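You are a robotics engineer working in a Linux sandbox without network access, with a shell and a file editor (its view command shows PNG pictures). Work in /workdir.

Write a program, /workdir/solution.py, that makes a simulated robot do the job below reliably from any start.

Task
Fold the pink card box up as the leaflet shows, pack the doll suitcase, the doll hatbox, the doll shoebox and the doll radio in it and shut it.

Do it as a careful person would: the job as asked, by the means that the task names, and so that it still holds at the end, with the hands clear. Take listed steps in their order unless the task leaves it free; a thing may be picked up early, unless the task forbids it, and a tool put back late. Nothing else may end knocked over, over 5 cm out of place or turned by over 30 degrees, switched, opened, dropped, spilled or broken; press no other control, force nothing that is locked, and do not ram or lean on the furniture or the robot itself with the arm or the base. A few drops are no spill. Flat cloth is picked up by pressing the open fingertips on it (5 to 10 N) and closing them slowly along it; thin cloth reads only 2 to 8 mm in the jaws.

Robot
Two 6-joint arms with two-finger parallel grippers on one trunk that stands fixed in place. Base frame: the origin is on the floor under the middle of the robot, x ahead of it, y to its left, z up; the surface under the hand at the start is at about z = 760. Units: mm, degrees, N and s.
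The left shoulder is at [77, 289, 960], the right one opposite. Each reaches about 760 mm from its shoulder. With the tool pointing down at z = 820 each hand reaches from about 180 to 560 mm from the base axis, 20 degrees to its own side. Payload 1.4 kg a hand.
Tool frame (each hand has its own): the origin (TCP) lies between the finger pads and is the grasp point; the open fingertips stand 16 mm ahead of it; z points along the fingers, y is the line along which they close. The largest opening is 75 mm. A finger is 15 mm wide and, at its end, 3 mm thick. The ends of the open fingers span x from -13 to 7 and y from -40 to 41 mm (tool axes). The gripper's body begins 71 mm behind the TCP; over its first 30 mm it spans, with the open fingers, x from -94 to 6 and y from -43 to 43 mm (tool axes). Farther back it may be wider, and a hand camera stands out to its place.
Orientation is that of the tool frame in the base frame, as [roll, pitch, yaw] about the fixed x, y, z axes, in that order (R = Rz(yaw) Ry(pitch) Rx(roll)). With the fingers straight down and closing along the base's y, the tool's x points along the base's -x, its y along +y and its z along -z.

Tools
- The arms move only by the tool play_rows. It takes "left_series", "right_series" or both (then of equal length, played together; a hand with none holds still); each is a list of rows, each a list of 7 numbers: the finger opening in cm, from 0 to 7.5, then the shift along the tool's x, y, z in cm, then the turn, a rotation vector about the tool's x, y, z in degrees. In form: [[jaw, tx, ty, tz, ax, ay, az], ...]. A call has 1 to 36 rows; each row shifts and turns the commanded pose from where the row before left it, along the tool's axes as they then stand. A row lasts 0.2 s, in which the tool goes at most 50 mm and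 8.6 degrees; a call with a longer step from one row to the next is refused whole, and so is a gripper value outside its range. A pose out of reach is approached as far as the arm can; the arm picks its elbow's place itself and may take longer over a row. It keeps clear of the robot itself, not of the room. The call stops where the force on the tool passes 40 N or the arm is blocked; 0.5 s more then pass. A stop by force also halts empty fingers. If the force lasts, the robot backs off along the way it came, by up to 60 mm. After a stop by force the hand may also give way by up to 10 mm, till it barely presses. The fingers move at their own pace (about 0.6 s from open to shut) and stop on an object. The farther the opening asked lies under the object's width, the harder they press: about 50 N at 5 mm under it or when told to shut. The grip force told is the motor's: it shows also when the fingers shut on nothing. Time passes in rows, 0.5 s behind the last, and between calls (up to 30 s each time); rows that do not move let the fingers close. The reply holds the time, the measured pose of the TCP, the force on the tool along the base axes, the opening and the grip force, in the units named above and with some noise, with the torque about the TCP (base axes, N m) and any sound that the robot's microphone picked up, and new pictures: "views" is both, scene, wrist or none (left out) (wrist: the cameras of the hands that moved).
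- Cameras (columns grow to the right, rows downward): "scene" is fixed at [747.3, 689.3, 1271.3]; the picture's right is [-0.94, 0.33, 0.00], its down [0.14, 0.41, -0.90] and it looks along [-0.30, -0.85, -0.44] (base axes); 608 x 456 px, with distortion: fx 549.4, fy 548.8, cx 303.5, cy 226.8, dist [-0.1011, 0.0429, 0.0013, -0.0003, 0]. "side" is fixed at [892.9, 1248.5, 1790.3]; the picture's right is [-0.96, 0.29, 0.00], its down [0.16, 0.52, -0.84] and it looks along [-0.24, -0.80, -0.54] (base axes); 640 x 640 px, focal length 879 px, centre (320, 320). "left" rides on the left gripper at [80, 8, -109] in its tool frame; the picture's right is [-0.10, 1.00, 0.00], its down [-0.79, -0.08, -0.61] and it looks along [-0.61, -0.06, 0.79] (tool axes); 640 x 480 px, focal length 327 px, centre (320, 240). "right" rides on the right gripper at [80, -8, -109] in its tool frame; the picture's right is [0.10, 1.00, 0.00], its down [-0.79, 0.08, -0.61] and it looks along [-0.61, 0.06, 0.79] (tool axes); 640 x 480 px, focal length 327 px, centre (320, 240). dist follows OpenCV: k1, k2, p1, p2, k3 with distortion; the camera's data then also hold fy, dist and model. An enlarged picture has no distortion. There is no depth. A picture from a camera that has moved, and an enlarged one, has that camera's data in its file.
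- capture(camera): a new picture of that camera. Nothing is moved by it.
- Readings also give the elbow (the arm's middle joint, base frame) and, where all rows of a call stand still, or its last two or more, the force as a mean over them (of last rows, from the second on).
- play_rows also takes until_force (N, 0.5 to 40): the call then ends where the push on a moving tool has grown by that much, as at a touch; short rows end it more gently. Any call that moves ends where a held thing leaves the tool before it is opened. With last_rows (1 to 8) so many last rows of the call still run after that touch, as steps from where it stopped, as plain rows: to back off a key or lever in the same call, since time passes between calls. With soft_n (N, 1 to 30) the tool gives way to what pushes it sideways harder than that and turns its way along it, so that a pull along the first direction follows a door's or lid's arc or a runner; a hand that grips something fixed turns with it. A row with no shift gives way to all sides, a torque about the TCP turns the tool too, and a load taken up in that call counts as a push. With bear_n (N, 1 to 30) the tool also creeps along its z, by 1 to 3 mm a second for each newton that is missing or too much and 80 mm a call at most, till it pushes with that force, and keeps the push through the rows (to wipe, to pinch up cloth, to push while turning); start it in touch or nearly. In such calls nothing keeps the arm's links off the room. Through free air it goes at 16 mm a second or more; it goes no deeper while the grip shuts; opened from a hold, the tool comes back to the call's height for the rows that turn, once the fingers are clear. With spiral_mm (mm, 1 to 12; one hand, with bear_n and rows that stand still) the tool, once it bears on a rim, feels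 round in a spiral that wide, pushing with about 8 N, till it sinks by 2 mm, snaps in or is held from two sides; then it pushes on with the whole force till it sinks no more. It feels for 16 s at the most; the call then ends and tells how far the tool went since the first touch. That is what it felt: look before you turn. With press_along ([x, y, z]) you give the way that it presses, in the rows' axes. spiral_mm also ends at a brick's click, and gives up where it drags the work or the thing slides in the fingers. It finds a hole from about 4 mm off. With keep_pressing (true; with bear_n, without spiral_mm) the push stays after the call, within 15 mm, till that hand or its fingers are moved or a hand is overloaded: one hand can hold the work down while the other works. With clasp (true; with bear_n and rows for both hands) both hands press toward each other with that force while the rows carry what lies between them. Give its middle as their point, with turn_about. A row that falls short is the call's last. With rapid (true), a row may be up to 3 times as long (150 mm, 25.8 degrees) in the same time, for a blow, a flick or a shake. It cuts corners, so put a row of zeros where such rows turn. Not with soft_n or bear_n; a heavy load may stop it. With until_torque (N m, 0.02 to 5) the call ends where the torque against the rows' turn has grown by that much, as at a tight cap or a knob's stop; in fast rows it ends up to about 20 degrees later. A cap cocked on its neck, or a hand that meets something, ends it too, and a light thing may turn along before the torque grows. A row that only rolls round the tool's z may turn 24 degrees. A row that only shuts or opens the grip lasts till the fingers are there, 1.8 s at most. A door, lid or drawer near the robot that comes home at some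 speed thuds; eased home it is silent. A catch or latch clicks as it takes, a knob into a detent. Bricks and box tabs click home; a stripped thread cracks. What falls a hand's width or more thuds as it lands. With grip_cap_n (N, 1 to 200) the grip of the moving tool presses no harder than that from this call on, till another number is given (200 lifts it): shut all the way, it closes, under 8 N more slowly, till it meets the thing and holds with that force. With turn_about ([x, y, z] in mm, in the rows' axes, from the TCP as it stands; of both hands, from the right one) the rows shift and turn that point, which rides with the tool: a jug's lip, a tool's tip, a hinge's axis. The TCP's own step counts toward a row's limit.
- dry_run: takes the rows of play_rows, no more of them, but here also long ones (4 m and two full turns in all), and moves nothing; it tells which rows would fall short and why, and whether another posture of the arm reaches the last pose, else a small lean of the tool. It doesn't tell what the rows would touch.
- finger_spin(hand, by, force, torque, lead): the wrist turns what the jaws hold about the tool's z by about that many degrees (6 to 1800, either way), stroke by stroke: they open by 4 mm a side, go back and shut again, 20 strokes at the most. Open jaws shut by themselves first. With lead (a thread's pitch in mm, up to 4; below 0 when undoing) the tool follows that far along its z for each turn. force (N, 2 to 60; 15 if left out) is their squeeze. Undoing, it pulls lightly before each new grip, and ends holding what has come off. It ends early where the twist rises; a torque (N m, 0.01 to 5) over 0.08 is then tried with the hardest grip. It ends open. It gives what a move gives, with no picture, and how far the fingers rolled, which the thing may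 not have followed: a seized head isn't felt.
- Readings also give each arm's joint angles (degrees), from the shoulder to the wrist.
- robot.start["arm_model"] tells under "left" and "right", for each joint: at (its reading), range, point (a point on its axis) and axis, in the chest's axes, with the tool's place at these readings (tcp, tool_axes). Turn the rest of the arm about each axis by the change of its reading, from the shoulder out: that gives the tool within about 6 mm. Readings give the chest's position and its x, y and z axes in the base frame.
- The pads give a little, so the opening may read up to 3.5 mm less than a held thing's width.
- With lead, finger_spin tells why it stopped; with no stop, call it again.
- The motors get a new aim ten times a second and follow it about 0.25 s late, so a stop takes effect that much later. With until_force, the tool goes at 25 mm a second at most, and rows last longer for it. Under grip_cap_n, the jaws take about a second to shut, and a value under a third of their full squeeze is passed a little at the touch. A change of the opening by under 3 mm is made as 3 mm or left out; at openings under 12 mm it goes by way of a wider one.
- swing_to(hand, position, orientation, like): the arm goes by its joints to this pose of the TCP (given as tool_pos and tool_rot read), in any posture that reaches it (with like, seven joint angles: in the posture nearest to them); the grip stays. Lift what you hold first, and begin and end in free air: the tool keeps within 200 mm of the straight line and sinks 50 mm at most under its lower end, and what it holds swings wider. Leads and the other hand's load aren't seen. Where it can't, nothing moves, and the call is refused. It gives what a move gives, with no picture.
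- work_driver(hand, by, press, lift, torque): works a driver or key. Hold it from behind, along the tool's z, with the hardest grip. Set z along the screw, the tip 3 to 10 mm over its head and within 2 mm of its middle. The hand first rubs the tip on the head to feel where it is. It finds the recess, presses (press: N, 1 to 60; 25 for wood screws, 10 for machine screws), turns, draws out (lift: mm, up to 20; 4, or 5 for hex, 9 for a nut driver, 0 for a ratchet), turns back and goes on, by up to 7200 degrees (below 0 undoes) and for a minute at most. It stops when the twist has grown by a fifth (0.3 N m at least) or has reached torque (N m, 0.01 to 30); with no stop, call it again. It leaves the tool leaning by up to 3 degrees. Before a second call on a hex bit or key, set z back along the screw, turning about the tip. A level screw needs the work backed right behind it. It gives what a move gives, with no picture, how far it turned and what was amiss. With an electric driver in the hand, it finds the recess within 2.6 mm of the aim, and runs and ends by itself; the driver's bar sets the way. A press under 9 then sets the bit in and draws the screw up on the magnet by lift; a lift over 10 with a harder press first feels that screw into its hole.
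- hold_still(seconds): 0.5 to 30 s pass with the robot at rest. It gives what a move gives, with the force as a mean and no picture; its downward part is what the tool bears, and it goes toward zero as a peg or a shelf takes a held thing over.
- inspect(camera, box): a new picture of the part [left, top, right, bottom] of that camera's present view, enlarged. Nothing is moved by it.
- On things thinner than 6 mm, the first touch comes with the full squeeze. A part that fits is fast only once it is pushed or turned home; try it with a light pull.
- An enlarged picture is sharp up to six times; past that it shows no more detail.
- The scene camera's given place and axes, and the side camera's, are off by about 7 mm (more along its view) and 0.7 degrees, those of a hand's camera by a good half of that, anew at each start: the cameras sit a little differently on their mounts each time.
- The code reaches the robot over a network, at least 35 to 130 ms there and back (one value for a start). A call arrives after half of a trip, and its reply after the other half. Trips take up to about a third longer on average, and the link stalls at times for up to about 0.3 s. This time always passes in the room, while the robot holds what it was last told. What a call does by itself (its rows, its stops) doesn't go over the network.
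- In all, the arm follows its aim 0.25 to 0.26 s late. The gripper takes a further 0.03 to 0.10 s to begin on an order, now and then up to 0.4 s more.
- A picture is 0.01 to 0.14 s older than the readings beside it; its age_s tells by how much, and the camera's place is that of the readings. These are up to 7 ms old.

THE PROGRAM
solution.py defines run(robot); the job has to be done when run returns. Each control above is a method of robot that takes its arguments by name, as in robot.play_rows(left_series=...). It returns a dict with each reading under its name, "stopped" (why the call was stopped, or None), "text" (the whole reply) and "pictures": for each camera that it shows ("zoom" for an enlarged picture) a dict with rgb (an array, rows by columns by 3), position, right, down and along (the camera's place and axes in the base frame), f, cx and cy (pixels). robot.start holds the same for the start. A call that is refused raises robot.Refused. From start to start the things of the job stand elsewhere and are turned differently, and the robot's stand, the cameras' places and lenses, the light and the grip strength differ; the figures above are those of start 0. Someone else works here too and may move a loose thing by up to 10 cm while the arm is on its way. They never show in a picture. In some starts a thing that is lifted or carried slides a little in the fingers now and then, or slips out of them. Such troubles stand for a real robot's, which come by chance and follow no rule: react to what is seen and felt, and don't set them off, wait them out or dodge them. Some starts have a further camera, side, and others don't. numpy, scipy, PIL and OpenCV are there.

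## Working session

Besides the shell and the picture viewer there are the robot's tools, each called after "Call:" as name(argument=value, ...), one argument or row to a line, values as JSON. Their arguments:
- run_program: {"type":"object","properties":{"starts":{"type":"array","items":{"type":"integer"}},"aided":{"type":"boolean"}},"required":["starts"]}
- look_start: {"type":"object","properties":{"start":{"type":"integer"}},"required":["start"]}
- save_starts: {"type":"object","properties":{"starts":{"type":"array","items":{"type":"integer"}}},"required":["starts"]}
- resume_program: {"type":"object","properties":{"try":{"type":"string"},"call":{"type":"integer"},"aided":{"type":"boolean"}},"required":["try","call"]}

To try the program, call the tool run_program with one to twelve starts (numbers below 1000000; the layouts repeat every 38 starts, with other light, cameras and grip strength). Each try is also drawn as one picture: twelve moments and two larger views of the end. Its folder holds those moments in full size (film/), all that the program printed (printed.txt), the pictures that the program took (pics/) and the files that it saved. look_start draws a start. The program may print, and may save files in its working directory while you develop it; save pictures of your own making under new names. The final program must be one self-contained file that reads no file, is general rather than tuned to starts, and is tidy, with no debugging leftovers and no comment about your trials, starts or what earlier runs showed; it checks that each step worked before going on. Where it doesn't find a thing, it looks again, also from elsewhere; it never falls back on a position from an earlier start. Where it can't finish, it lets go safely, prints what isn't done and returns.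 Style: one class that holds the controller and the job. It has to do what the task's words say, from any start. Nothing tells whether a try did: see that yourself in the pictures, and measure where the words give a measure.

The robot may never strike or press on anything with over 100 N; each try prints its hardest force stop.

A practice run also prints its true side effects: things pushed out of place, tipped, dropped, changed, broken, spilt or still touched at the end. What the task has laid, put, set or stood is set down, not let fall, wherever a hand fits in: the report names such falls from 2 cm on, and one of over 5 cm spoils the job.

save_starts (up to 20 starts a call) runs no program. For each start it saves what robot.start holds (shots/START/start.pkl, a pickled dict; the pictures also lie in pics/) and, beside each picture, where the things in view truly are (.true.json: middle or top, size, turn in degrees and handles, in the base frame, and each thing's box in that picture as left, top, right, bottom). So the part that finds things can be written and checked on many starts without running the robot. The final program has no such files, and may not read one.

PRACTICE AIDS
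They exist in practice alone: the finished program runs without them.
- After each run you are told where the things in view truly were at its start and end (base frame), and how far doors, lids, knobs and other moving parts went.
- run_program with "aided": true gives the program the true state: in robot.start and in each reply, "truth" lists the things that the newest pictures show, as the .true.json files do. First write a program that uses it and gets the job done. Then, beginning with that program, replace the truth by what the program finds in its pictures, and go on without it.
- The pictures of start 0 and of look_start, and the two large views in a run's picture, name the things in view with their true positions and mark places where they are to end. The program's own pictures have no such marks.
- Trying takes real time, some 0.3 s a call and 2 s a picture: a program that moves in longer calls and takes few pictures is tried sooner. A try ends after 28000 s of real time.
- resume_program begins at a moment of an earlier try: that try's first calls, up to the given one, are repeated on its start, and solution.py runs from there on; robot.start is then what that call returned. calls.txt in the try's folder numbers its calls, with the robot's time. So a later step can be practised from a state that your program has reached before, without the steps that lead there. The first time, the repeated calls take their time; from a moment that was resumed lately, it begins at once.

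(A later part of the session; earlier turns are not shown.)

```bash
cd /workdir; cat src/b_core.py | head -340
```

```text
# The estimate: the box's x, y and yaw; its creases; for each arm the joint offsets, the camera's mount and the
# foot's place; each fixed camera's error; and the play of the joints in the newest picture.
BOX, CREASES = np.arange(3), np.arange(3, 18)
ARM = {'left': np.arange(18, 35), 'right': np.arange(35, 52)}
FIXED = {'scene': np.arange(52, 58), 'side': np.arange(58, 64)}
PLAY = np.arange(64, 70)
PARK = np.array([-10, -22, 92, 75, 90, 0.])
PLAY_SPREAD = np.array([.12, .06, .06, .1, .1, .1])


class GivenUp(Exception):
    """The job can't be finished."""


class Trouble(Exception):
    """A step can't be done."""


class OutOfReach(Trouble):
    """A step can't be done where the box stands."""


class Stopped(Trouble):
    """A move was stopped on its way."""


class Moved(Trouble):
    """A thing isn't where a step was planned for."""


class BoxJob:
    def __init__(self, robot):
        self.robot, self.reply = robot, robot.start
        self.random = np.random.default_rng(0)
        self.x = np.zeros(70)
        spread = np.r_[15, 15, 2, [.2] * 15, ([2] * 6 + [4, 4, 9] + [.5] * 3 + [5, 5, 3, .2, .2]) * 2,
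                       [7, 7, 12, .7, .7, .7] * 2, PLAY_SPREAD]
        self.P = np.diag(spread ** 2)
        self.aim = {hand: forward(hand, self.reading(hand)) for hand in SIDE}
        self.goal = {hand: self.reading(hand) for hand in SIDE}
        self.jaw = {hand: 75.0 for hand in SIDE}
        self.drag = {hand: np.array([.25, .55, .5, .38, .38, .35]) for hand in SIDE}
        self.force = {hand: np.zeros(3) for hand in SIDE}
        self.field = self.table = self.hold = None
        self.items, self.white, self.fixed, self.clicks = {}, {}, {}, 0

    # ------------------------------------------------------------ where things are

    def reading(self, hand):
        return np.array(self.reply[hand + '_joint angles'], float)[[0, 1, 3, 4, 5, 6]]

    def opening(self, hand):
        return float(self.reply[hand + '_grip_width'])

    def angle(self, name):
        return self.x[CREASES[NUMBER[name]]]

    def angles(self, **changes):
        angles = self.x[CREASES]
        for name, angle in changes.items():
            angles[NUMBER[name]] = angle
        return angles

    def shape(self, anchor='base', **changes):
        """The panels' frames after these changes of the creases, if one panel stays where it is."""
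        (turns, shifts), (old_turns, old_shifts) = panel_frames(self.angles(**changes)), panel_frames(self.angles())
        k = NUMBER[anchor]
        back = old_turns[k] @ turns[k].T
        return back @ turns, (shifts - shifts[k]) @ back.T + old_shifts[k]

    def supposing(self, pose=None, **creases):
        """A stand-in for planning, in which the box has another pose or shape."""
        job = copy(self)
        job.x, job.hold = self.x.copy(), None
        job.x[CREASES], job.x[BOX] = self.angles(**creases), self.x[BOX] if pose is None else pose
        return job

    def box_frame(self, x=None):
        x = self.x if x is None else x
        return about(Z, x[2]), np.array([x[0], x[1], TABLE])

    def arm_frame(self, hand, x=None):
        """Turn and shift from the frame in which an arm's joints are reckoned to the box frame."""
        x = self.x if x is None else x
        axes, origin = self.box_frame(x)
        error = x[ARM[hand]]
        tilt = turn([*error[15:], 0])
        return axes.T @ tilt, axes.T @ (arm_foot(hand) - tilt @ arm_foot(hand) + error[12:15] - origin)

    def tool(self, hand, q=None, x=None):
        """The tool's true place and axes in the box frame, at these joint readings."""
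        x = self.x if x is None else x
        axes, shift = self.arm_frame(hand, x)
        place, tool = forward(hand, (self.reading(hand) if q is None else q) + x[ARM[hand][:6]])
        return place @ axes.T + shift, axes @ tool

    def joints(self, hand, place, tool):
        """The joint readings that put the tool at poses of the box frame, and the room left in reach."""
        axes, shift = self.arm_frame(hand)
        q, room = inverse(hand, (place - shift) @ axes, axes.T @ tool)
        q = q - self.x[ARM[hand][:6]]
        return q, np.minimum(room, np.minimum(q - LIMITS[:, 0], LIMITS[:, 1] - q).min(-1))

    def mount(self, hand, x):
        axes, place = MOUNT[hand]
        return axes @ turn(x[ARM[hand][9:12]]), place + axes @ x[ARM[hand][6:9]]

    def camera(self, picture, x):
        """A picture's camera in the box frame."""
        name = picture['name']
        if name in SIDE:
            place, tool = self.tool(name, picture['joints'][name] + x[PLAY], x)
            axes, offset = self.mount(name, x)
            return tool @ axes, place + tool @ offset
        (axes, place), (box, origin) = picture['told'], self.box_frame(x)
        return box.T @ axes @ turn(x[FIXED[name][3:]]), box.T @ (place + axes @ x[FIXED[name][:3]] - origin)

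    def arm_balls(self, hand, q, opening):
        """Centres (box frame) and radii of the balls that outline an arm."""
        axes, shift = self.arm_frame(hand)
        place, tool, points, directions = chain(hand, q + self.x[ARM[hand][:6]])
        balls, (links, radii) = hand_balls(round(opening)), link_balls(points, directions, SIDE[hand])
        centres = np.concatenate([place[..., None, :] + balls[:, :3] @ np.swapaxes(tool, -1, -2), links], -2)
        return centres @ axes.T + shift, np.r_[balls[:, 3], radii]

    # ------------------------------------------------------------ seeing

    def shoot(self, name, box=None):
        if box is None:
            return self.develop(name, self.robot.capture(camera=name)['pictures'][name])
        return self.develop(name, self.robot.inspect(camera=name, box=[int(v) for v in box])['pictures']['zoom'])

    def develop(self, name, picture):
        image = cv2.GaussianBlur(picture['rgb'].astype(np.float32), (0, 0), .6)
        if name not in self.white:
            self.white[name] = white_of(image)
        return dict(picture, name=name, image=np.float32(image / self.white[name]), told=told_camera(picture),
                    joints={hand: self.reading(hand) for hand in SIDE},
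                    openings={hand: self.opening(hand) for hand in SIDE})

    def arm_mask(self, picture, x):
        """The pixels that the arms may cover."""
        axes, eye = self.camera(picture, x)
        mask = np.zeros(picture['rgb'].shape[:2], np.uint8)
        for hand in SIDE:
            q, opening = picture['joints'][hand], picture['openings'][hand]
            place, tool = self.tool(hand, q, x)
            own = hand == picture['name']
            for side in (1, -1):
                seen = (finger_points(side, opening) @ tool.T + place - eye) @ axes
                for piece in np.concatenate([seen[:-1], seen[1:]], 1):
                    if piece[:, 2].min() > 10:
                        cv2.fillConvexPoly(mask, cv2.convexHull(np.int32(project(picture, piece))), 1)
            centres, radii = self.arm_balls(hand, q, opening)
            for centre, radius in zip((centres - eye) @ axes, radii):
                if radius > 0 and centre[2] > 2 * radius and not (own and radius > 15):
                    cv2.circle(mask, np.int32(project(picture, centre)).tolist(),
                               int(1.3 * radius * picture['f'] / centre[2]), 1, -1)
        return cv2.dilate(mask, np.ones((9, 9), np.uint8))

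    def view(self, picture):
        """A picture with its camera in the base frame and the pixels that the arms leave free."""
        (axes, eye), (box, origin) = self.camera(picture, self.x), self.box_frame()
        return SimpleNamespace(picture=picture, image=picture['image'], axes=box @ axes, eye=origin + box @ eye,
                               free=self.arm_mask(picture, self.x) == 0)

    def card_cover(self, views, pose, angles):
        return cover(views, in_room(np.array([pose]), card_points(panel_frames(angles)))[0], CARD[:, 0])

    def find_box(self, pictures):
        """Finds the box anywhere on the table, and gives the area of card that bears this out."""
        views = [self.view(picture) for picture in pictures]
        masks = [card_colour(view.image) for view in views]
        votes = ndimage.gaussian_filter(matches(views, masks) ** 2, 12)
        spot, angles = GROUND[np.unravel_index(votes.argmax(), votes.shape)], self.angles()
        views = [weighed(view, mask, spot, 4) for view, mask in zip(views, masks)]
        starts = [np.r_[(spot - about(Z, yaw) @ card_points(self.shape()).mean(0))[:2], yaw] for yaw in range(0, 360, 30)]
        fits = [climb(lambda pose: self.card_cover(views, pose, angles), start, [24, 24, 12], 1) for start in starts]
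        fits = [climb(lambda pose: self.card_cover(views, pose, angles), pose, [6, 6, 3], 2)
                for _, pose in sorted(fits, key=lambda fit: -fit[0])[:5]]
        area, self.x[BOX] = max(fits, key=lambda fit: fit[0])
        self.forget(BOX, [15, 15, 2])
        return area

    def find_items(self, pictures):
        """Finds each item by its colour and size. Things that lie together are preferred."""
        views, scores = [self.view(picture) for picture in pictures], {}
        for name, (_, hue) in ITEMS.items():
            votes = matches(views, [grown(bright_colour(view.image, hue), 3, -3) > 0 for view in views])
            scores[name] = ndimage.gaussian_filter(votes, 2) - 2 * ndimage.gaussian_filter(votes, 9)
        company = sum(grown(score.clip(0), 28) for score in scores.values())
        for name, score in scores.items():
            spot = GROUND[np.unravel_index((score * company).argmax(), score.shape)]
            self.fit_item(name, views, np.r_[spot[:2], 0, 4])

    def fit_item(self, name, views, pose, reach=45):
        """Fits an item's outline to its colour near a pose, and tells whether it is there."""
        middle, shown, area = np.r_[pose[:2], TABLE + pose[3] + 9], [], 0
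        around = middle + reach * np.array([[cos(a), sin(a), z] for a in range(0, 360, 30) for z in (-.3, .3)])
        for view in views:
            near = silhouette(view, around, np.zeros(len(around)))
            coloured = grown(bright_colour(view.image, ITEMS[name][1]) & near, -1, 1) > 0
            blobs = cv2.findContours(np.uint8(grown(coloured, 6)), cv2.RETR_EXTERNAL, cv2.CHAIN_APPROX_SIMPLE)[0]
            if blobs:
                coloured &= cv2.fillPoly(np.zeros(near.shape, np.uint8), [max(blobs, key=cv2.contourArea)], 1) > 0
                filled = cv2.fillConvexPoly(np.zeros(near.shape, np.uint8), cv2.convexHull(np.int32(np.argwhere(coloured)[:, ::-1])), 1)
                shown.append(weighed(view, filled > 0, middle, 1))
                area = max(area, shown[-1].weights.clip(0).sum())
        if area < 500:
            return False

        def score(place):
            return cover(shown, item_points(name, np.r_[place, pose[3]]), np.zeros(len(item_points(name, pose))))

        start = max((np.r_[pose[:2] + step, 0] for step in product(np.arange(25 - reach, reach - 24, 20), repeat=2)), key=score)
        fits = [climb(score, start + yaw * Z, [8, 8, 16], 4) for yaw in (pose[2], pose[2] + 60, pose[2] - 60)]
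        value, place = max(fits, key=lambda fit: fit[0])
        self.items[name] = np.r_[place[:2], pose[2] + (name != 'hatbox') * ((place[2] - pose[2] + 90) % 180 - 90), pose[3]]
        return value > .5 * area

    def map_room(self, pictures):
        """Finds the bare table top around the flat blank, and how high the things on it may reach."""
        views, blank = [self.view(picture) for picture in pictures], in_room(self.x[None, BOX], card_points(self.shape()))[0]
        layers, marks = [], []
        for view in views:
            light = np.log(cv2.GaussianBlur(view.image, (0, 0), .8) + 25)
            card = grown(grown(silhouette(view, blank, CARD[:, 0]), 3) * card_colour(view.image), 4)
            busy = (np.linalg.norm(grown(light, 1) - grown(light, -1), axis=2) > .13) | (np.ptp(light, axis=2) > .22)
            layers.append(np.dstack([view.free, view.free * grown(busy & view.free & (card == 0), 9, -9, 2)]))
            grey = light.mean(2)
            wires = grown(grey - cv2.medianBlur(cv2.medianBlur(grey, 5), 5), 2)
            mark = lookup(view, np.dstack([view.free, grown(grey, 2) - grown(grey, -2), wires]), GROUND + 2 * Z)
            mark = np.ma.array(mark, mask=np.repeat(mark[..., :1] < .99, 3, 2))
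            marks.append(mark - np.percentile(mark.compressed().reshape(-1, 3), 30, axis=0))
        heights, solid = 0, True
        for z in range(0, 280, 10):
            count = cv2.GaussianBlur(sum(lookup(view, layer, GROUND + z * Z) for view, layer in zip(views, layers)), (0, 0), 1)
            solid = solid & (count[..., 1] > .7 * count[..., 0] - .3)
            heights = np.where(solid, 1.1 * z + 22, heights)
        card = np.zeros(heights.shape)
        card[cells(blank[:, :2])] = 1
        card = grown(card, 4, -4)
        heights = grown(heights * (card == 0), 4, -4) * grown(heights > 0, 4, -6, 2) * (card == 0)
        items = np.min([np.linalg.norm(GROUND[..., :2] - pose[:2], axis=-1) for pose in self.items.values()], 0)
        self.field = distance_field(np.minimum(heights, 12 + 4 * np.maximum(items - 80, 0)))
        _, edges, wires = np.moveaxis(np.ma.median(np.ma.array(marks), 0).filled(1), -1, 0)
        marked = (grown(ndimage.gaussian_filter(edges, .7) > .02, -1, 1) > 0) | (edges > .07) | (ndimage.gaussian_filter(wires, .7) > .005)
        patches = ndimage.label(grown(~marked & (grown(card, 3) == 0), -2, 2))[0]
        beside = in_room(self.x[None, BOX], np.array([(x, y, 0) for x in (-180, 180) for y in range(-40, 260, 10)], float))[0]
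        bare = np.isin(patches, patches[cells(beside[:, :2])]) & (patches > 0)
        self.table = inside((bare | (grown(card, 5) > 0)) & (heights == 0))

    def edge_marks(self, picture, x, reach, mask):
        """Finds the card's cut edges near where the estimate x puts them."""
        axes, eye = self.camera(picture, x)
        frames = panel_frames(x[CREASES])
        k = EDGES[:, 0].astype(int)
        turns, shifts = frames[0][k], frames[1][k]
        normal = turns[:, :, 2]
        facing = (normal * unit(eye - apply(turns, np.c_[EDGES[:, 1:3], 0 * k + 1.5]) - shifts)).sum(1)
        flat = np.c_[EDGES[:, 1:3], np.where(facing > 0, 3., 0.)]
        points, outward = apply(turns, flat) + shifts, apply(turns[:, :, :2], EDGES[:, 3:5])

        def pixel(p):
            return project(picture, (p - eye) @ axes)

        at = pixel(points)
        along = unit(pixel(points + np.cross(normal, outward)) - at)
        across = np.c_[along[:, 1], -along[:, 0]]
        across *= np.sign((across * (pixel(points + outward) - at)).sum(1))[:, None]
        cut = ((pixel(points - 3 * normal * np.sign(facing)[:, None]) - at) * across).sum(1)
        use = (abs(facing) > .2) & ((points - eye) @ axes[:, 2] > 30) & (at > 3).all(1) & \
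              (at < np.array(mask.shape[::-1]) - 4).all(1)
        use &= ~card_between(frames, eye, points - 2 * outward, k) & ~card_between(frames, eye, points, k)
        use &= (cut > 1.5) | (k == 0) | ~card_between(frames, eye, points + 2.5 * outward, k, 9)
        use[use] = mask[at[use, 1].astype(int), at[use, 0].astype(int)] == 0
        if not use.any():
            return None
        k, flat, at, along, across = k[use], flat[use], at[use], along[use], across[use]
        steps = np.arange(-reach - 4, reach + 4.01, .5)
        grid = at[:, None] + steps[:, None] * across[:, None]
        colour = sum(sample(picture['image'], grid + j * along[:, None]) for j in (-1, 0, 1)) / 3
        pink = colour[..., 0] - colour[..., 1]
        fall, inside = pink[:, 6:-10] - pink[:, 10:-6], pink[:, 2:-14]
        good = (inside > .14 * colour[:, 2:-14, 0]) & (inside > 14) & \
               (np.minimum(pink[:, 11:-5], pink[:, 13:-3]) < .72 * inside) & (sample(mask, grid)[:, 12:-4] == 0)
        score = np.where(good, fall / np.maximum(inside, 1), 0)
        peak = (score >= np.roll(score, 1, 1)) & (score > np.roll(score, -1, 1)) & (score > .16)
        peak[:, [0, -1]] = False
        weight = np.where(peak, np.minimum(score, .4) * np.exp(-.5 * (steps[8:-8] / (.8 * reach)) ** 2), 0)
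        found, best = weight.max(1) > 0, np.clip(weight.argmax(1), 1, fall.shape[1] - 2)
        a, b, c = (fall[np.arange(len(k)), best + j] for j in (-1, 0, 1))
        offset = steps[8:-8][best] + .5 * np.clip(.5 * (a - c) / np.minimum(a - 2 * b + c, -1e-6), -1, 1)
        return dict(panel=k[found], flat=flat[found], across=across[found], sought=k,
                    pixel=(at + offset[:, None] * across)[found])

    def edge_misses(self, picture, x, marks):
        """How far the estimate x misses the marks, in pixels, and how that changes with x."""
        axes, eye = self.camera(picture, x)
        turns, shifts = panel_frames(x[CREASES])
        k = marks['panel']
        points = apply(turns[k], marks['flat']) + shifts[k]

        def miss(p):
            return ((project(picture, (p - eye) @ axes) - marks['pixel']) * marks['across']).sum(1)

        misses = miss(points)
        slope = np.stack([miss(points + .01 * e) - misses for e in (X, Y, Z)], 1) / .01
        by_camera = -np.c_[slope, np.radians(np.cross(points - eye, slope))]
        name = picture['name']
        free = np.r_[BOX, ARM[name], PLAY] if name in SIDE else np.r_[BOX, FIXED[name]]
        J = np.zeros((len(k), len(x)))
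        for i in free:
            moved_axes, moved_eye = self.camera(picture, x + .01 * (np.arange(len(x)) == i))
            change = moved_axes @ axes.T
            J[:, i] = by_camera @ np.r_[moved_eye - eye, np.degrees(change[[2, 0, 1], [1, 2, 0]])] / .01
        for j, (_, point, axis, *_) in enumerate(PANELS.values()):
            swing = np.cross(turns[j] @ axis, points - turns[j] @ point - shifts[j])
            J[:, CREASES[j]] = np.radians((slope * swing).sum(1)) * CARRIED[k, j]
        return misses, J

    def fit(self, picture, x, reaches, mask):
        """Fits the estimate to a picture, beginning at x. Gives a score, the estimate, its information and the marks."""
        known = np.linalg.inv(self.P)
        for reach in reaches:
            marks = self.edge_marks(picture, x, reach, mask)
            if marks is None or len(marks['panel']) < 8:
                return -np.inf, x, known, None
            misses, J = self.edge_misses(picture, x, marks)
            for scale in np.maximum(.6, reach / np.array([3, 5, 7, 9])):
                weight = .25 / (1 + (misses / scale) ** 2) ** 2 / scale ** 2
                information = known + J.T * weight @ J
                step = -np.linalg.solve(information, J.T @ (weight * misses) + known @ (x - self.x))
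                x, misses = x + step, misses + J @ step
        marks['misses'] = misses
        return np.exp(-misses ** 2).sum() - (x - self.x) @ known @ (x - self.x), x, information, marks

    def study(self, picture, tries=1):
```

```bash
cd /workdir; cat src/b_core.py | tail -n +341
```

```text
        """Takes a picture's edges into the estimate."""
        self.forget(PLAY, PLAY_SPREAD)
        self.x[PLAY] = 0
        if picture['name'] in SIDE and picture['openings'][picture['name']] > 30:
            self.study_fingers(picture)
        mask = self.arm_mask(picture, self.x)
        starts = [self.x] + list(self.random.multivariate_normal(self.x, self.P * .6, tries - 1))
        reaches = (20, 12, 6, 3, 3) if tries > 1 else (10, 6, 3, 3)
        _, x, information, marks = max((self.fit(picture, x, reaches, mask) for x in starts), key=lambda fit: fit[0])
        if marks is not None:
            self.x, self.P = x, np.linalg.inv(information)
        return marks

    def study_fingers(self, picture):
        """The fingertips in a hand's own picture tell where its camera sits."""
        hand = picture['name']

        def pixels(x):
            axes, place = self.mount(hand, x)
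            tips = np.array([[7, side * (picture['openings'][hand] / 2 + 1.3), 13.2] for side in (1, -1)])
            return project(picture, (tips - place) @ axes).ravel()

        tips = [fingertip(picture, guess + [0, 4]) for guess in pixels(self.x).reshape(2, 2)]
        if all(tip is not None for tip in tips):
            self.measure(lambda x: pixels(x) - np.ravel(tips), ARM[hand][6:12], 1.0)

    def measure(self, miss, free, spread):
        """Takes a measurement into the estimate, unless it is too unlikely."""
        misses = np.atleast_1d(miss(self.x))
        J = np.zeros((len(misses), len(self.x)))
        for i in free:
            J[:, i] = (miss(self.x + .01 * (np.arange(len(self.x)) == i)) - misses) / .01
        expected = J @ self.P @ J.T + spread ** 2 * np.eye(len(misses))
        if misses @ np.linalg.solve(expected, misses) > 12 + 2 * len(misses):
            return False
        gain = self.P @ J.T @ np.linalg.inv(expected)
        self.x, self.P = self.x - gain @ misses, self.P - gain @ expected @ gain.T
        return True

    def forget(self, which, spread):
        self.P[which], self.P[:, which] = 0, 0
        self.P[which, which] = np.square(spread)

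    def doubt(self, which, spread):
        self.P[which, which] += np.square(spread)

    # ------------------------------------------------------------ keeping clear

    def card_gaps(self, centres, radii, frames, skip):
        """The least distance of balls from the table and from each panel."""
        gaps = {'table': (centres[..., 2] - radii).min(-1)}
        columns, radii = np.moveaxis(centres, -1, 0).astype(np.float32, 'C'), np.float32(radii)
        for k, name in enumerate(NAMES):
            if name not in skip:
                corners = PANELS[name][3] @ frames[0][k][:, :2].T + frames[1][k]
                middle, half = np.float32([(corners.max(0) + corners.min(0)) / 2, np.ptp(corners, axis=0) / 2 + 3])
                beyond = reduce(np.maximum, [abs(columns[i] - middle[i]) - half[i] for i in range(3)]) - radii
                near = beyond < 20
                beyond[near] = panel_gap(frames, name, centres[near]) - np.broadcast_to(radii, near.shape)[near]
                gaps[name] = beyond.min(-1)
        return gaps

    def item_gap(self, name, points):
        """About how far points of the base frame are from an item."""
        pose, size = self.items[name], np.array(ITEMS[name][0])
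        x, y, z = np.moveaxis(abs((points - [*pose[:2], TABLE + pose[3] + size[2] / 2]) @ about(Z, pose[2])), -1, 0)
        beside = np.hypot(x, y) - size[0] / 2 if name == 'hatbox' else np.maximum(x - size[0] / 2, y - size[1] / 2)
        return np.maximum(beside, z - size[2] / 2)

    def gaps(self, hand, q, opening, frames=None, skip=(), other=None):
        """The arm's least distance from the table, the card, the things around and the other arm."""
        centres, radii = self.arm_balls(hand, q, opening)
        fingers, radii = radii == 0, radii + LOOSE
        gaps = self.card_gaps(centres, radii, frames or panel_frames(self.angles()), skip)
        axes, origin = self.box_frame()
        world = centres @ axes.T + origin
        around = self.field[cells(world)] - radii
        gaps['room'] = around[..., ~fingers if 'low things' in skip else slice(None)].min(-1)
        low = world[..., 2] - radii < TABLE + 60
        for name in self.items.keys() - set(skip):
            gaps[name] = np.full(low.shape, 35.)
            gaps[name][low] = self.item_gap(name, world[low]) - np.broadcast_to(radii, low.shape)[low]
            gaps[name] = gaps[name].min(-1)
        if 'arm' not in skip:
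            other = (self.reading(OTHER[hand]), self.jaw[OTHER[hand]]) if other is None else other
            gaps['arm'] = self.apart(hand, q, opening, *other)
        return gaps

    def apart(self, hand, q, opening, other_q, other_opening):
        """The least distance between the arms."""
        (mine, radii), (theirs, _) = self.arm_balls(hand, q, opening), self.arm_balls(OTHER[hand], other_q, other_opening)
        big = (radii > 0) | (np.arange(len(radii)) % 9 == 0)
        mine, theirs, radii = np.float32(mine[..., big, :]), np.float32(theirs[..., big, :]), np.float32(radii + LOOSE)[big]
        squares = (mine ** 2).sum(-1)[..., None] + (theirs ** 2).sum(-1)[..., None, :] - 2 * mine @ np.swapaxes(theirs, -1, -2)
        return (np.sqrt(np.maximum(squares, 0)) - radii[:, None] - radii).min((-1, -2))

    def clearance(self, hand, q, opening, **options):
        return np.min(list(self.gaps(hand, q, opening, **options).values()), 0)

    def way_between(self, hand, start, end, opening, margin, other, tries):
        """Joint readings of a free way from start to end, through as few stops as can be found."""
        def free(a, b):
            q = np.linspace(a, b, int(abs(b - a).max() / 2.5) + 2)
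            ease = np.minimum(abs(q - start).max(1) / 2 + ends[0], abs(q - end).max(1) / 2 + ends[1])
            return (self.clearance(hand, q, opening, other=other) >= np.minimum(margin, ease)).all()

        ends = self.clearance(hand, np.array([start, end]), opening, other=other) - 1
        if self.apart(hand, end, opening, *other) < 3:
            return None
        if free(start, end):
            return [end]
        trees = [[[start]], [[end]]]
        for count in range(tries):
            tree, facing = trees[count % 2], trees[1 - count % 2]
            branch = tree[self.random.integers(len(tree))]
            stop = branch[-1] + self.random.random() * .5 * (facing[0][0] - branch[-1]) + \
                self.random.random() * (self.random.normal(size=6) * [10, 8, 12, 20, 20, 30] - [0, 15, 0, 0, 0, 0])
            stop = np.clip(stop, LIMITS[:, 0] + 6, LIMITS[:, 1] - 6)
            if inverse(hand, *forward(hand, stop))[1] < 3 or abs(inverse(hand, *forward(hand, stop))[0] - stop).max() > .1 \
                    or not free(branch[-1], stop):
                continue
            tree.append(branch + [stop])
            for rest in sorted(facing, key=lambda b: len(b) * 30 + abs(b[-1] - stop).max())[:3]:
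                if free(stop, rest[-1]):
                    way = tree[-1] + rest[::-1]
                    return (way[::-1] if count % 2 else way)[1:]
        return None

    # ------------------------------------------------------------ moving

    def rows(self, hand, goals, jaws, extra=None):
        """Rows that lead the joints through these readings, with an allowance for their friction."""
        rows, last = [], self.goal[hand]
        for i, (goal, jaw) in enumerate(zip(goals, jaws)):
            order = goal + self.drag[hand] * np.clip((goal - last) / .06, -1, 1) + (0 if extra is None else extra[i])
            (place, axes), (old_place, old_axes) = forward(hand, order), self.aim[hand]
            swing = turn_of(old_axes.T @ axes)
            count = int(max(np.linalg.norm(place - old_place) / 48, np.linalg.norm(swing) / 8.4)) + 1
            for j in range(count):
                shift = (old_axes @ turn(swing * j / count)).T @ (place - old_place) / count
                rows.append([float(v) for v in (np.clip(jaw, 0, 75) / 10, *shift / 10, *swing / count)])
            self.aim[hand], last = (place, axes), goal
        self.goal[hand], self.jaw[hand] = last, float(jaws[-1])
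        return rows

    def play(self, hand, goals, jaw=None, extra=None, **options):
        goals = np.reshape(goals, (-1, 6))
        rows = self.rows(hand, goals, np.broadcast_to(self.jaw[hand] if jaw is None else jaw, len(goals)), extra)
        if not all(self.send(hand, rows[i:i + 36], **options) for i in range(0, len(rows), 36)):
            raise Stopped(f"the {hand} arm was stopped: {self.reply['stopped'] or 'out of reach'}")

    def send(self, hand, rows, **options):
        """Plays rows and tells whether they ran to their end. If not, the hand's goal is where it has got to."""
        self.reply = self.robot.play_rows(**{hand + '_series': rows}, **options)
        self.clicks += self.reply['text'].count('click')
        if self.reply['stopped'] or 'out of reach' in self.reply['text']:
            self.aim[hand], self.goal[hand] = forward(hand, self.reading(hand)), self.reading(hand)
            self.force[hand] = np.zeros(3)
            return False
        return True

    def clamp(self, hand, jaw, force=200):
        """Moves the fingers alone, and gives the opening that they come to."""
        for _ in range(3):
            if self.send(hand, [[float(jaw) / 10, 0, 0, 0, 0, 0, 0]] * 2, grip_cap_n=force):
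                break
        self.jaw[hand] = float(jaw)
        return self.opening(hand)

    def travel(self, hand, way, jaw):
        """Takes a hand through free air, by way of these joint readings."""
        stops = [self.reading(hand), *way]
        goals = []
        for a, b in zip(stops[:-1], stops[1:]):
            places, axes = forward(hand, np.linspace(a, b, 9))
            length = np.linalg.norm(np.diff(places, axis=0), axis=1).max() * 8
            swing = np.linalg.norm(turn_of(np.swapaxes(axes[:-1], 1, 2) @ axes[1:]), axis=1).max() * 8
            count = int(max(length / 34, swing / 6)) + 2
            share = np.linspace(0, 1, count + 1)[1:, None]
            goals += list(a + (b - a) * (share - .1 * sin(360 * share)))
        self.play(hand, goals, jaw)

    def push(self, hand, q, force, tip=(0, 0, 15)):
        """What to add to joint readings so that a point of the tool pushes with a force (box frame)."""
        place, axes = forward(hand, q)
        lever = jacobian(hand, q, (place + axes @ np.array(tip, float))[..., None, :])
        return np.degrees(apply(lever, np.asarray(force, float) @ self.arm_frame(hand)[0]) / STIFFNESS)

    def follow(self, hand, places, axes=None, jaws=None, forces=0., tip=(0, 0, 15), step=4, **options):
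        """Leads the tool through poses of the box frame, while a point of it pushes with these forces."""
        places = np.reshape(places, (-1, 3))
        last = (*self.tool(hand, self.goal[hand]), self.jaw[hand], self.force[hand])
        keys = zip(places, np.broadcast_to(last[1] if axes is None else axes, (len(places), 3, 3)),
                   np.broadcast_to(last[2] if jaws is None else jaws, len(places)), np.broadcast_to(forces, places.shape))
        path = []
        for key in keys:
            swing = turn_of(key[1] @ last[1].T)
            length = max(np.linalg.norm(key[0] - last[0]), 1.5 * np.linalg.norm(swing), abs(key[2] - last[2]) / 2)
            for u in np.linspace(0, 1, int(max(length / step, np.linalg.norm(key[3] - last[3]) / 4)) + 2)[1:]:
                path.append([turn(u * swing) @ last[1] if i == 1 else last[i] + u * (key[i] - last[i]) for i in range(4)])
            last = key
        places, axes, jaws, forces = map(np.array, zip(*path))
        goals, self.force[hand] = self.joints(hand, places, axes)[0], forces[-1]
        self.play(hand, goals, jaws, self.push(hand, goals, forces, tip), **options)

    def leans(self, most=60, count=6000):
        """Random tool axes that lean from straight down by no more than so much."""
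        lean, bearing = most * np.sqrt(self.random.random(count)), self.random.uniform(0, 360, count)
        return turn(np.c_[cos(bearing), sin(bearing), 0 * lean] * lean[:, None]) @ \
            about(Z, self.random.uniform(0, 360, count)) @ DOWN

    # ------------------------------------------------------------ looking around

    def lookouts(self, hand, low, high, steep, count=60000):
        """Random joint readings with the fingers between two corners (box frame) and the camera looking down at
        least so steeply; and the camera's axes and place at each."""
        axes = self.leans(70, count)
        places = self.random.uniform(low, high, (count, 3))
        q, room = self.joints(hand, places, axes)
        eyes, axes = places + axes @ MOUNT[hand][1], axes @ MOUNT[hand][0]
        good = (room > 7) & (axes[:, 2, 2] < -sin(steep)) & (q[:, 1] > -40)
        return q[good], axes[good], eyes[good]

    @staticmethod
    def in_sight(axes, eyes, points):
        """For each of a hand camera's poses, which points lie in the part of its picture that the hand leaves free."""
        x, y, z = np.moveaxis((points - eyes[:, None]) @ axes, -1, 0)
        return (abs(x) < .9 * z) & (y > -.68 * z) & (y < .12 * z)

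    def survey(self, count=7):
        """Takes pictures of the table from high above it, with each hand."""
        feet = np.min([np.linalg.norm(GROUND - arm_foot(hand), axis=-1) for hand in SIDE], 0)
        self.field, pictures = distance_field(np.where(feet > 310, 300, 0)), []
        ground = np.array([(x, y, z) for x in range(-450, 451, 50) for y in range(-300, 451, 50) for z in (0, 150)], float)
        worth = np.exp(-(ground[:, :2] ** 2).sum(1) / 450 ** 2) * (in_room(self.x[None, BOX], ground)[0, :, 0] > 150)
        for hand in SIDE:
            self.travel(hand, [np.r_[self.reading(hand)[0], PARK[1:]]], 75)
        for hand in ('right', 'left'):
            self.bring({OTHER[hand]: (PARK, 75)})
            q, axes, eyes = (part[:800] for part in self.lookouts(hand, (-450, -450, 335), (450, 450, 390), 45))
            sight = self.in_sight(axes, eyes, ground) * (self.clearance(hand, q, 75) > 12)[:, None]
            fresh = np.minimum(.2 + 2 * self.in_sight(axes, eyes, card_points(self.shape())).mean(1), 1)
            for _ in range(count):
                best = (sight @ worth * fresh * np.exp(-np.linalg.norm(q - self.reading(hand), axis=1) / 250)).argmax()
                worth *= 1 - .25 * sight[best]
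                fresh *= 1 - np.exp(-((eyes - eyes[best]) ** 2).sum(1) / 90 ** 2)
                self.bring({hand: (q[best], 75)})
                pictures.append(self.shoot(hand))
        return pictures

    def calibrate(self, hand, count=4):
        """Looks at the blank from several sides and from near by, so that the estimate learns the arm's errors."""
        q, axes, eyes = self.lookouts(hand, (-170, -140, 70), (170, 140, 150), 35)
        q = q[self.in_sight(axes, eyes, card_points(self.shape())[::5]).mean(1) > .45][:200]
        q = q[self.clearance(hand, q, 75) > 35]
        apart = np.full(len(q), 1e3) - np.linalg.norm(q - self.reading(hand), axis=1)
        for _ in range(min(count, len(q))):
            best = apart.argmax()
            apart = np.minimum(apart, np.linalg.norm((q - q[best]) * [2, 1.5, 1, 1, 1.5, .6], axis=1))
            self.bring({hand: (q[best], 75)}, margin=25)
            self.study(self.shoot(hand), tries=3)

    def look_around(self):
        """Finds the blank, the items and what stands around them, and learns the errors of arms and cameras."""
        first = [self.develop(name, picture) for name, picture in self.reply['pictures'].items()]
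        self.fixed = {picture['name']: picture for picture in first if picture['name'] in FIXED}
        self.find_box(first)
        pictures = self.survey()
        self.bring({'left': (PARK, 75)})
        fixed = [self.shoot(name) for name in self.fixed]
        if self.find_box(fixed + pictures) < 1e5:
            raise Trouble("the blank isn't to be seen")
        for picture in fixed + sorted(pictures, key=self.card_shown, reverse=True):
            self.study(picture, tries=6)
        self.find_items(fixed + pictures)
        self.map_room(fixed + pictures)
        for hand in SIDE:
            self.calibrate(hand)
            self.bring({hand: (PARK, 75)})

    def card_shown(self, picture):
        marks = self.edge_marks(picture, self.x, 10, self.arm_mask(picture, self.x))
        return len(marks['sought']) if marks else 0

    def close_up(self, name):
        """An enlarged picture of the box from a fixed camera."""
        picture = self.fixed[name]
        axes, eye = self.camera(picture, self.x)
        pixels, size = project(picture, (card_points(self.shape()) - eye) @ axes), np.array(picture['rgb'].shape[1::-1])
        half = np.minimum(max((np.ptp(pixels, axis=0) / 2 + 35) / [4, 3]) * np.array([4, 3]), size / 2)
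        middle = np.clip((pixels.min(0) + pixels.max(0)) / 2, half, size - half)
        return self.shoot(name, [*middle - half, *middle + half])

    def look(self, **expected):
        """Brings the estimate up to date, after a step that should have left some creases at these angles."""
        self.x[CREASES] = self.angles(**expected)
        pictures = [self.close_up(name) for name in self.fixed] + [self.shoot(hand) for hand in SIDE]
        self.update(pictures, list(expected))
```

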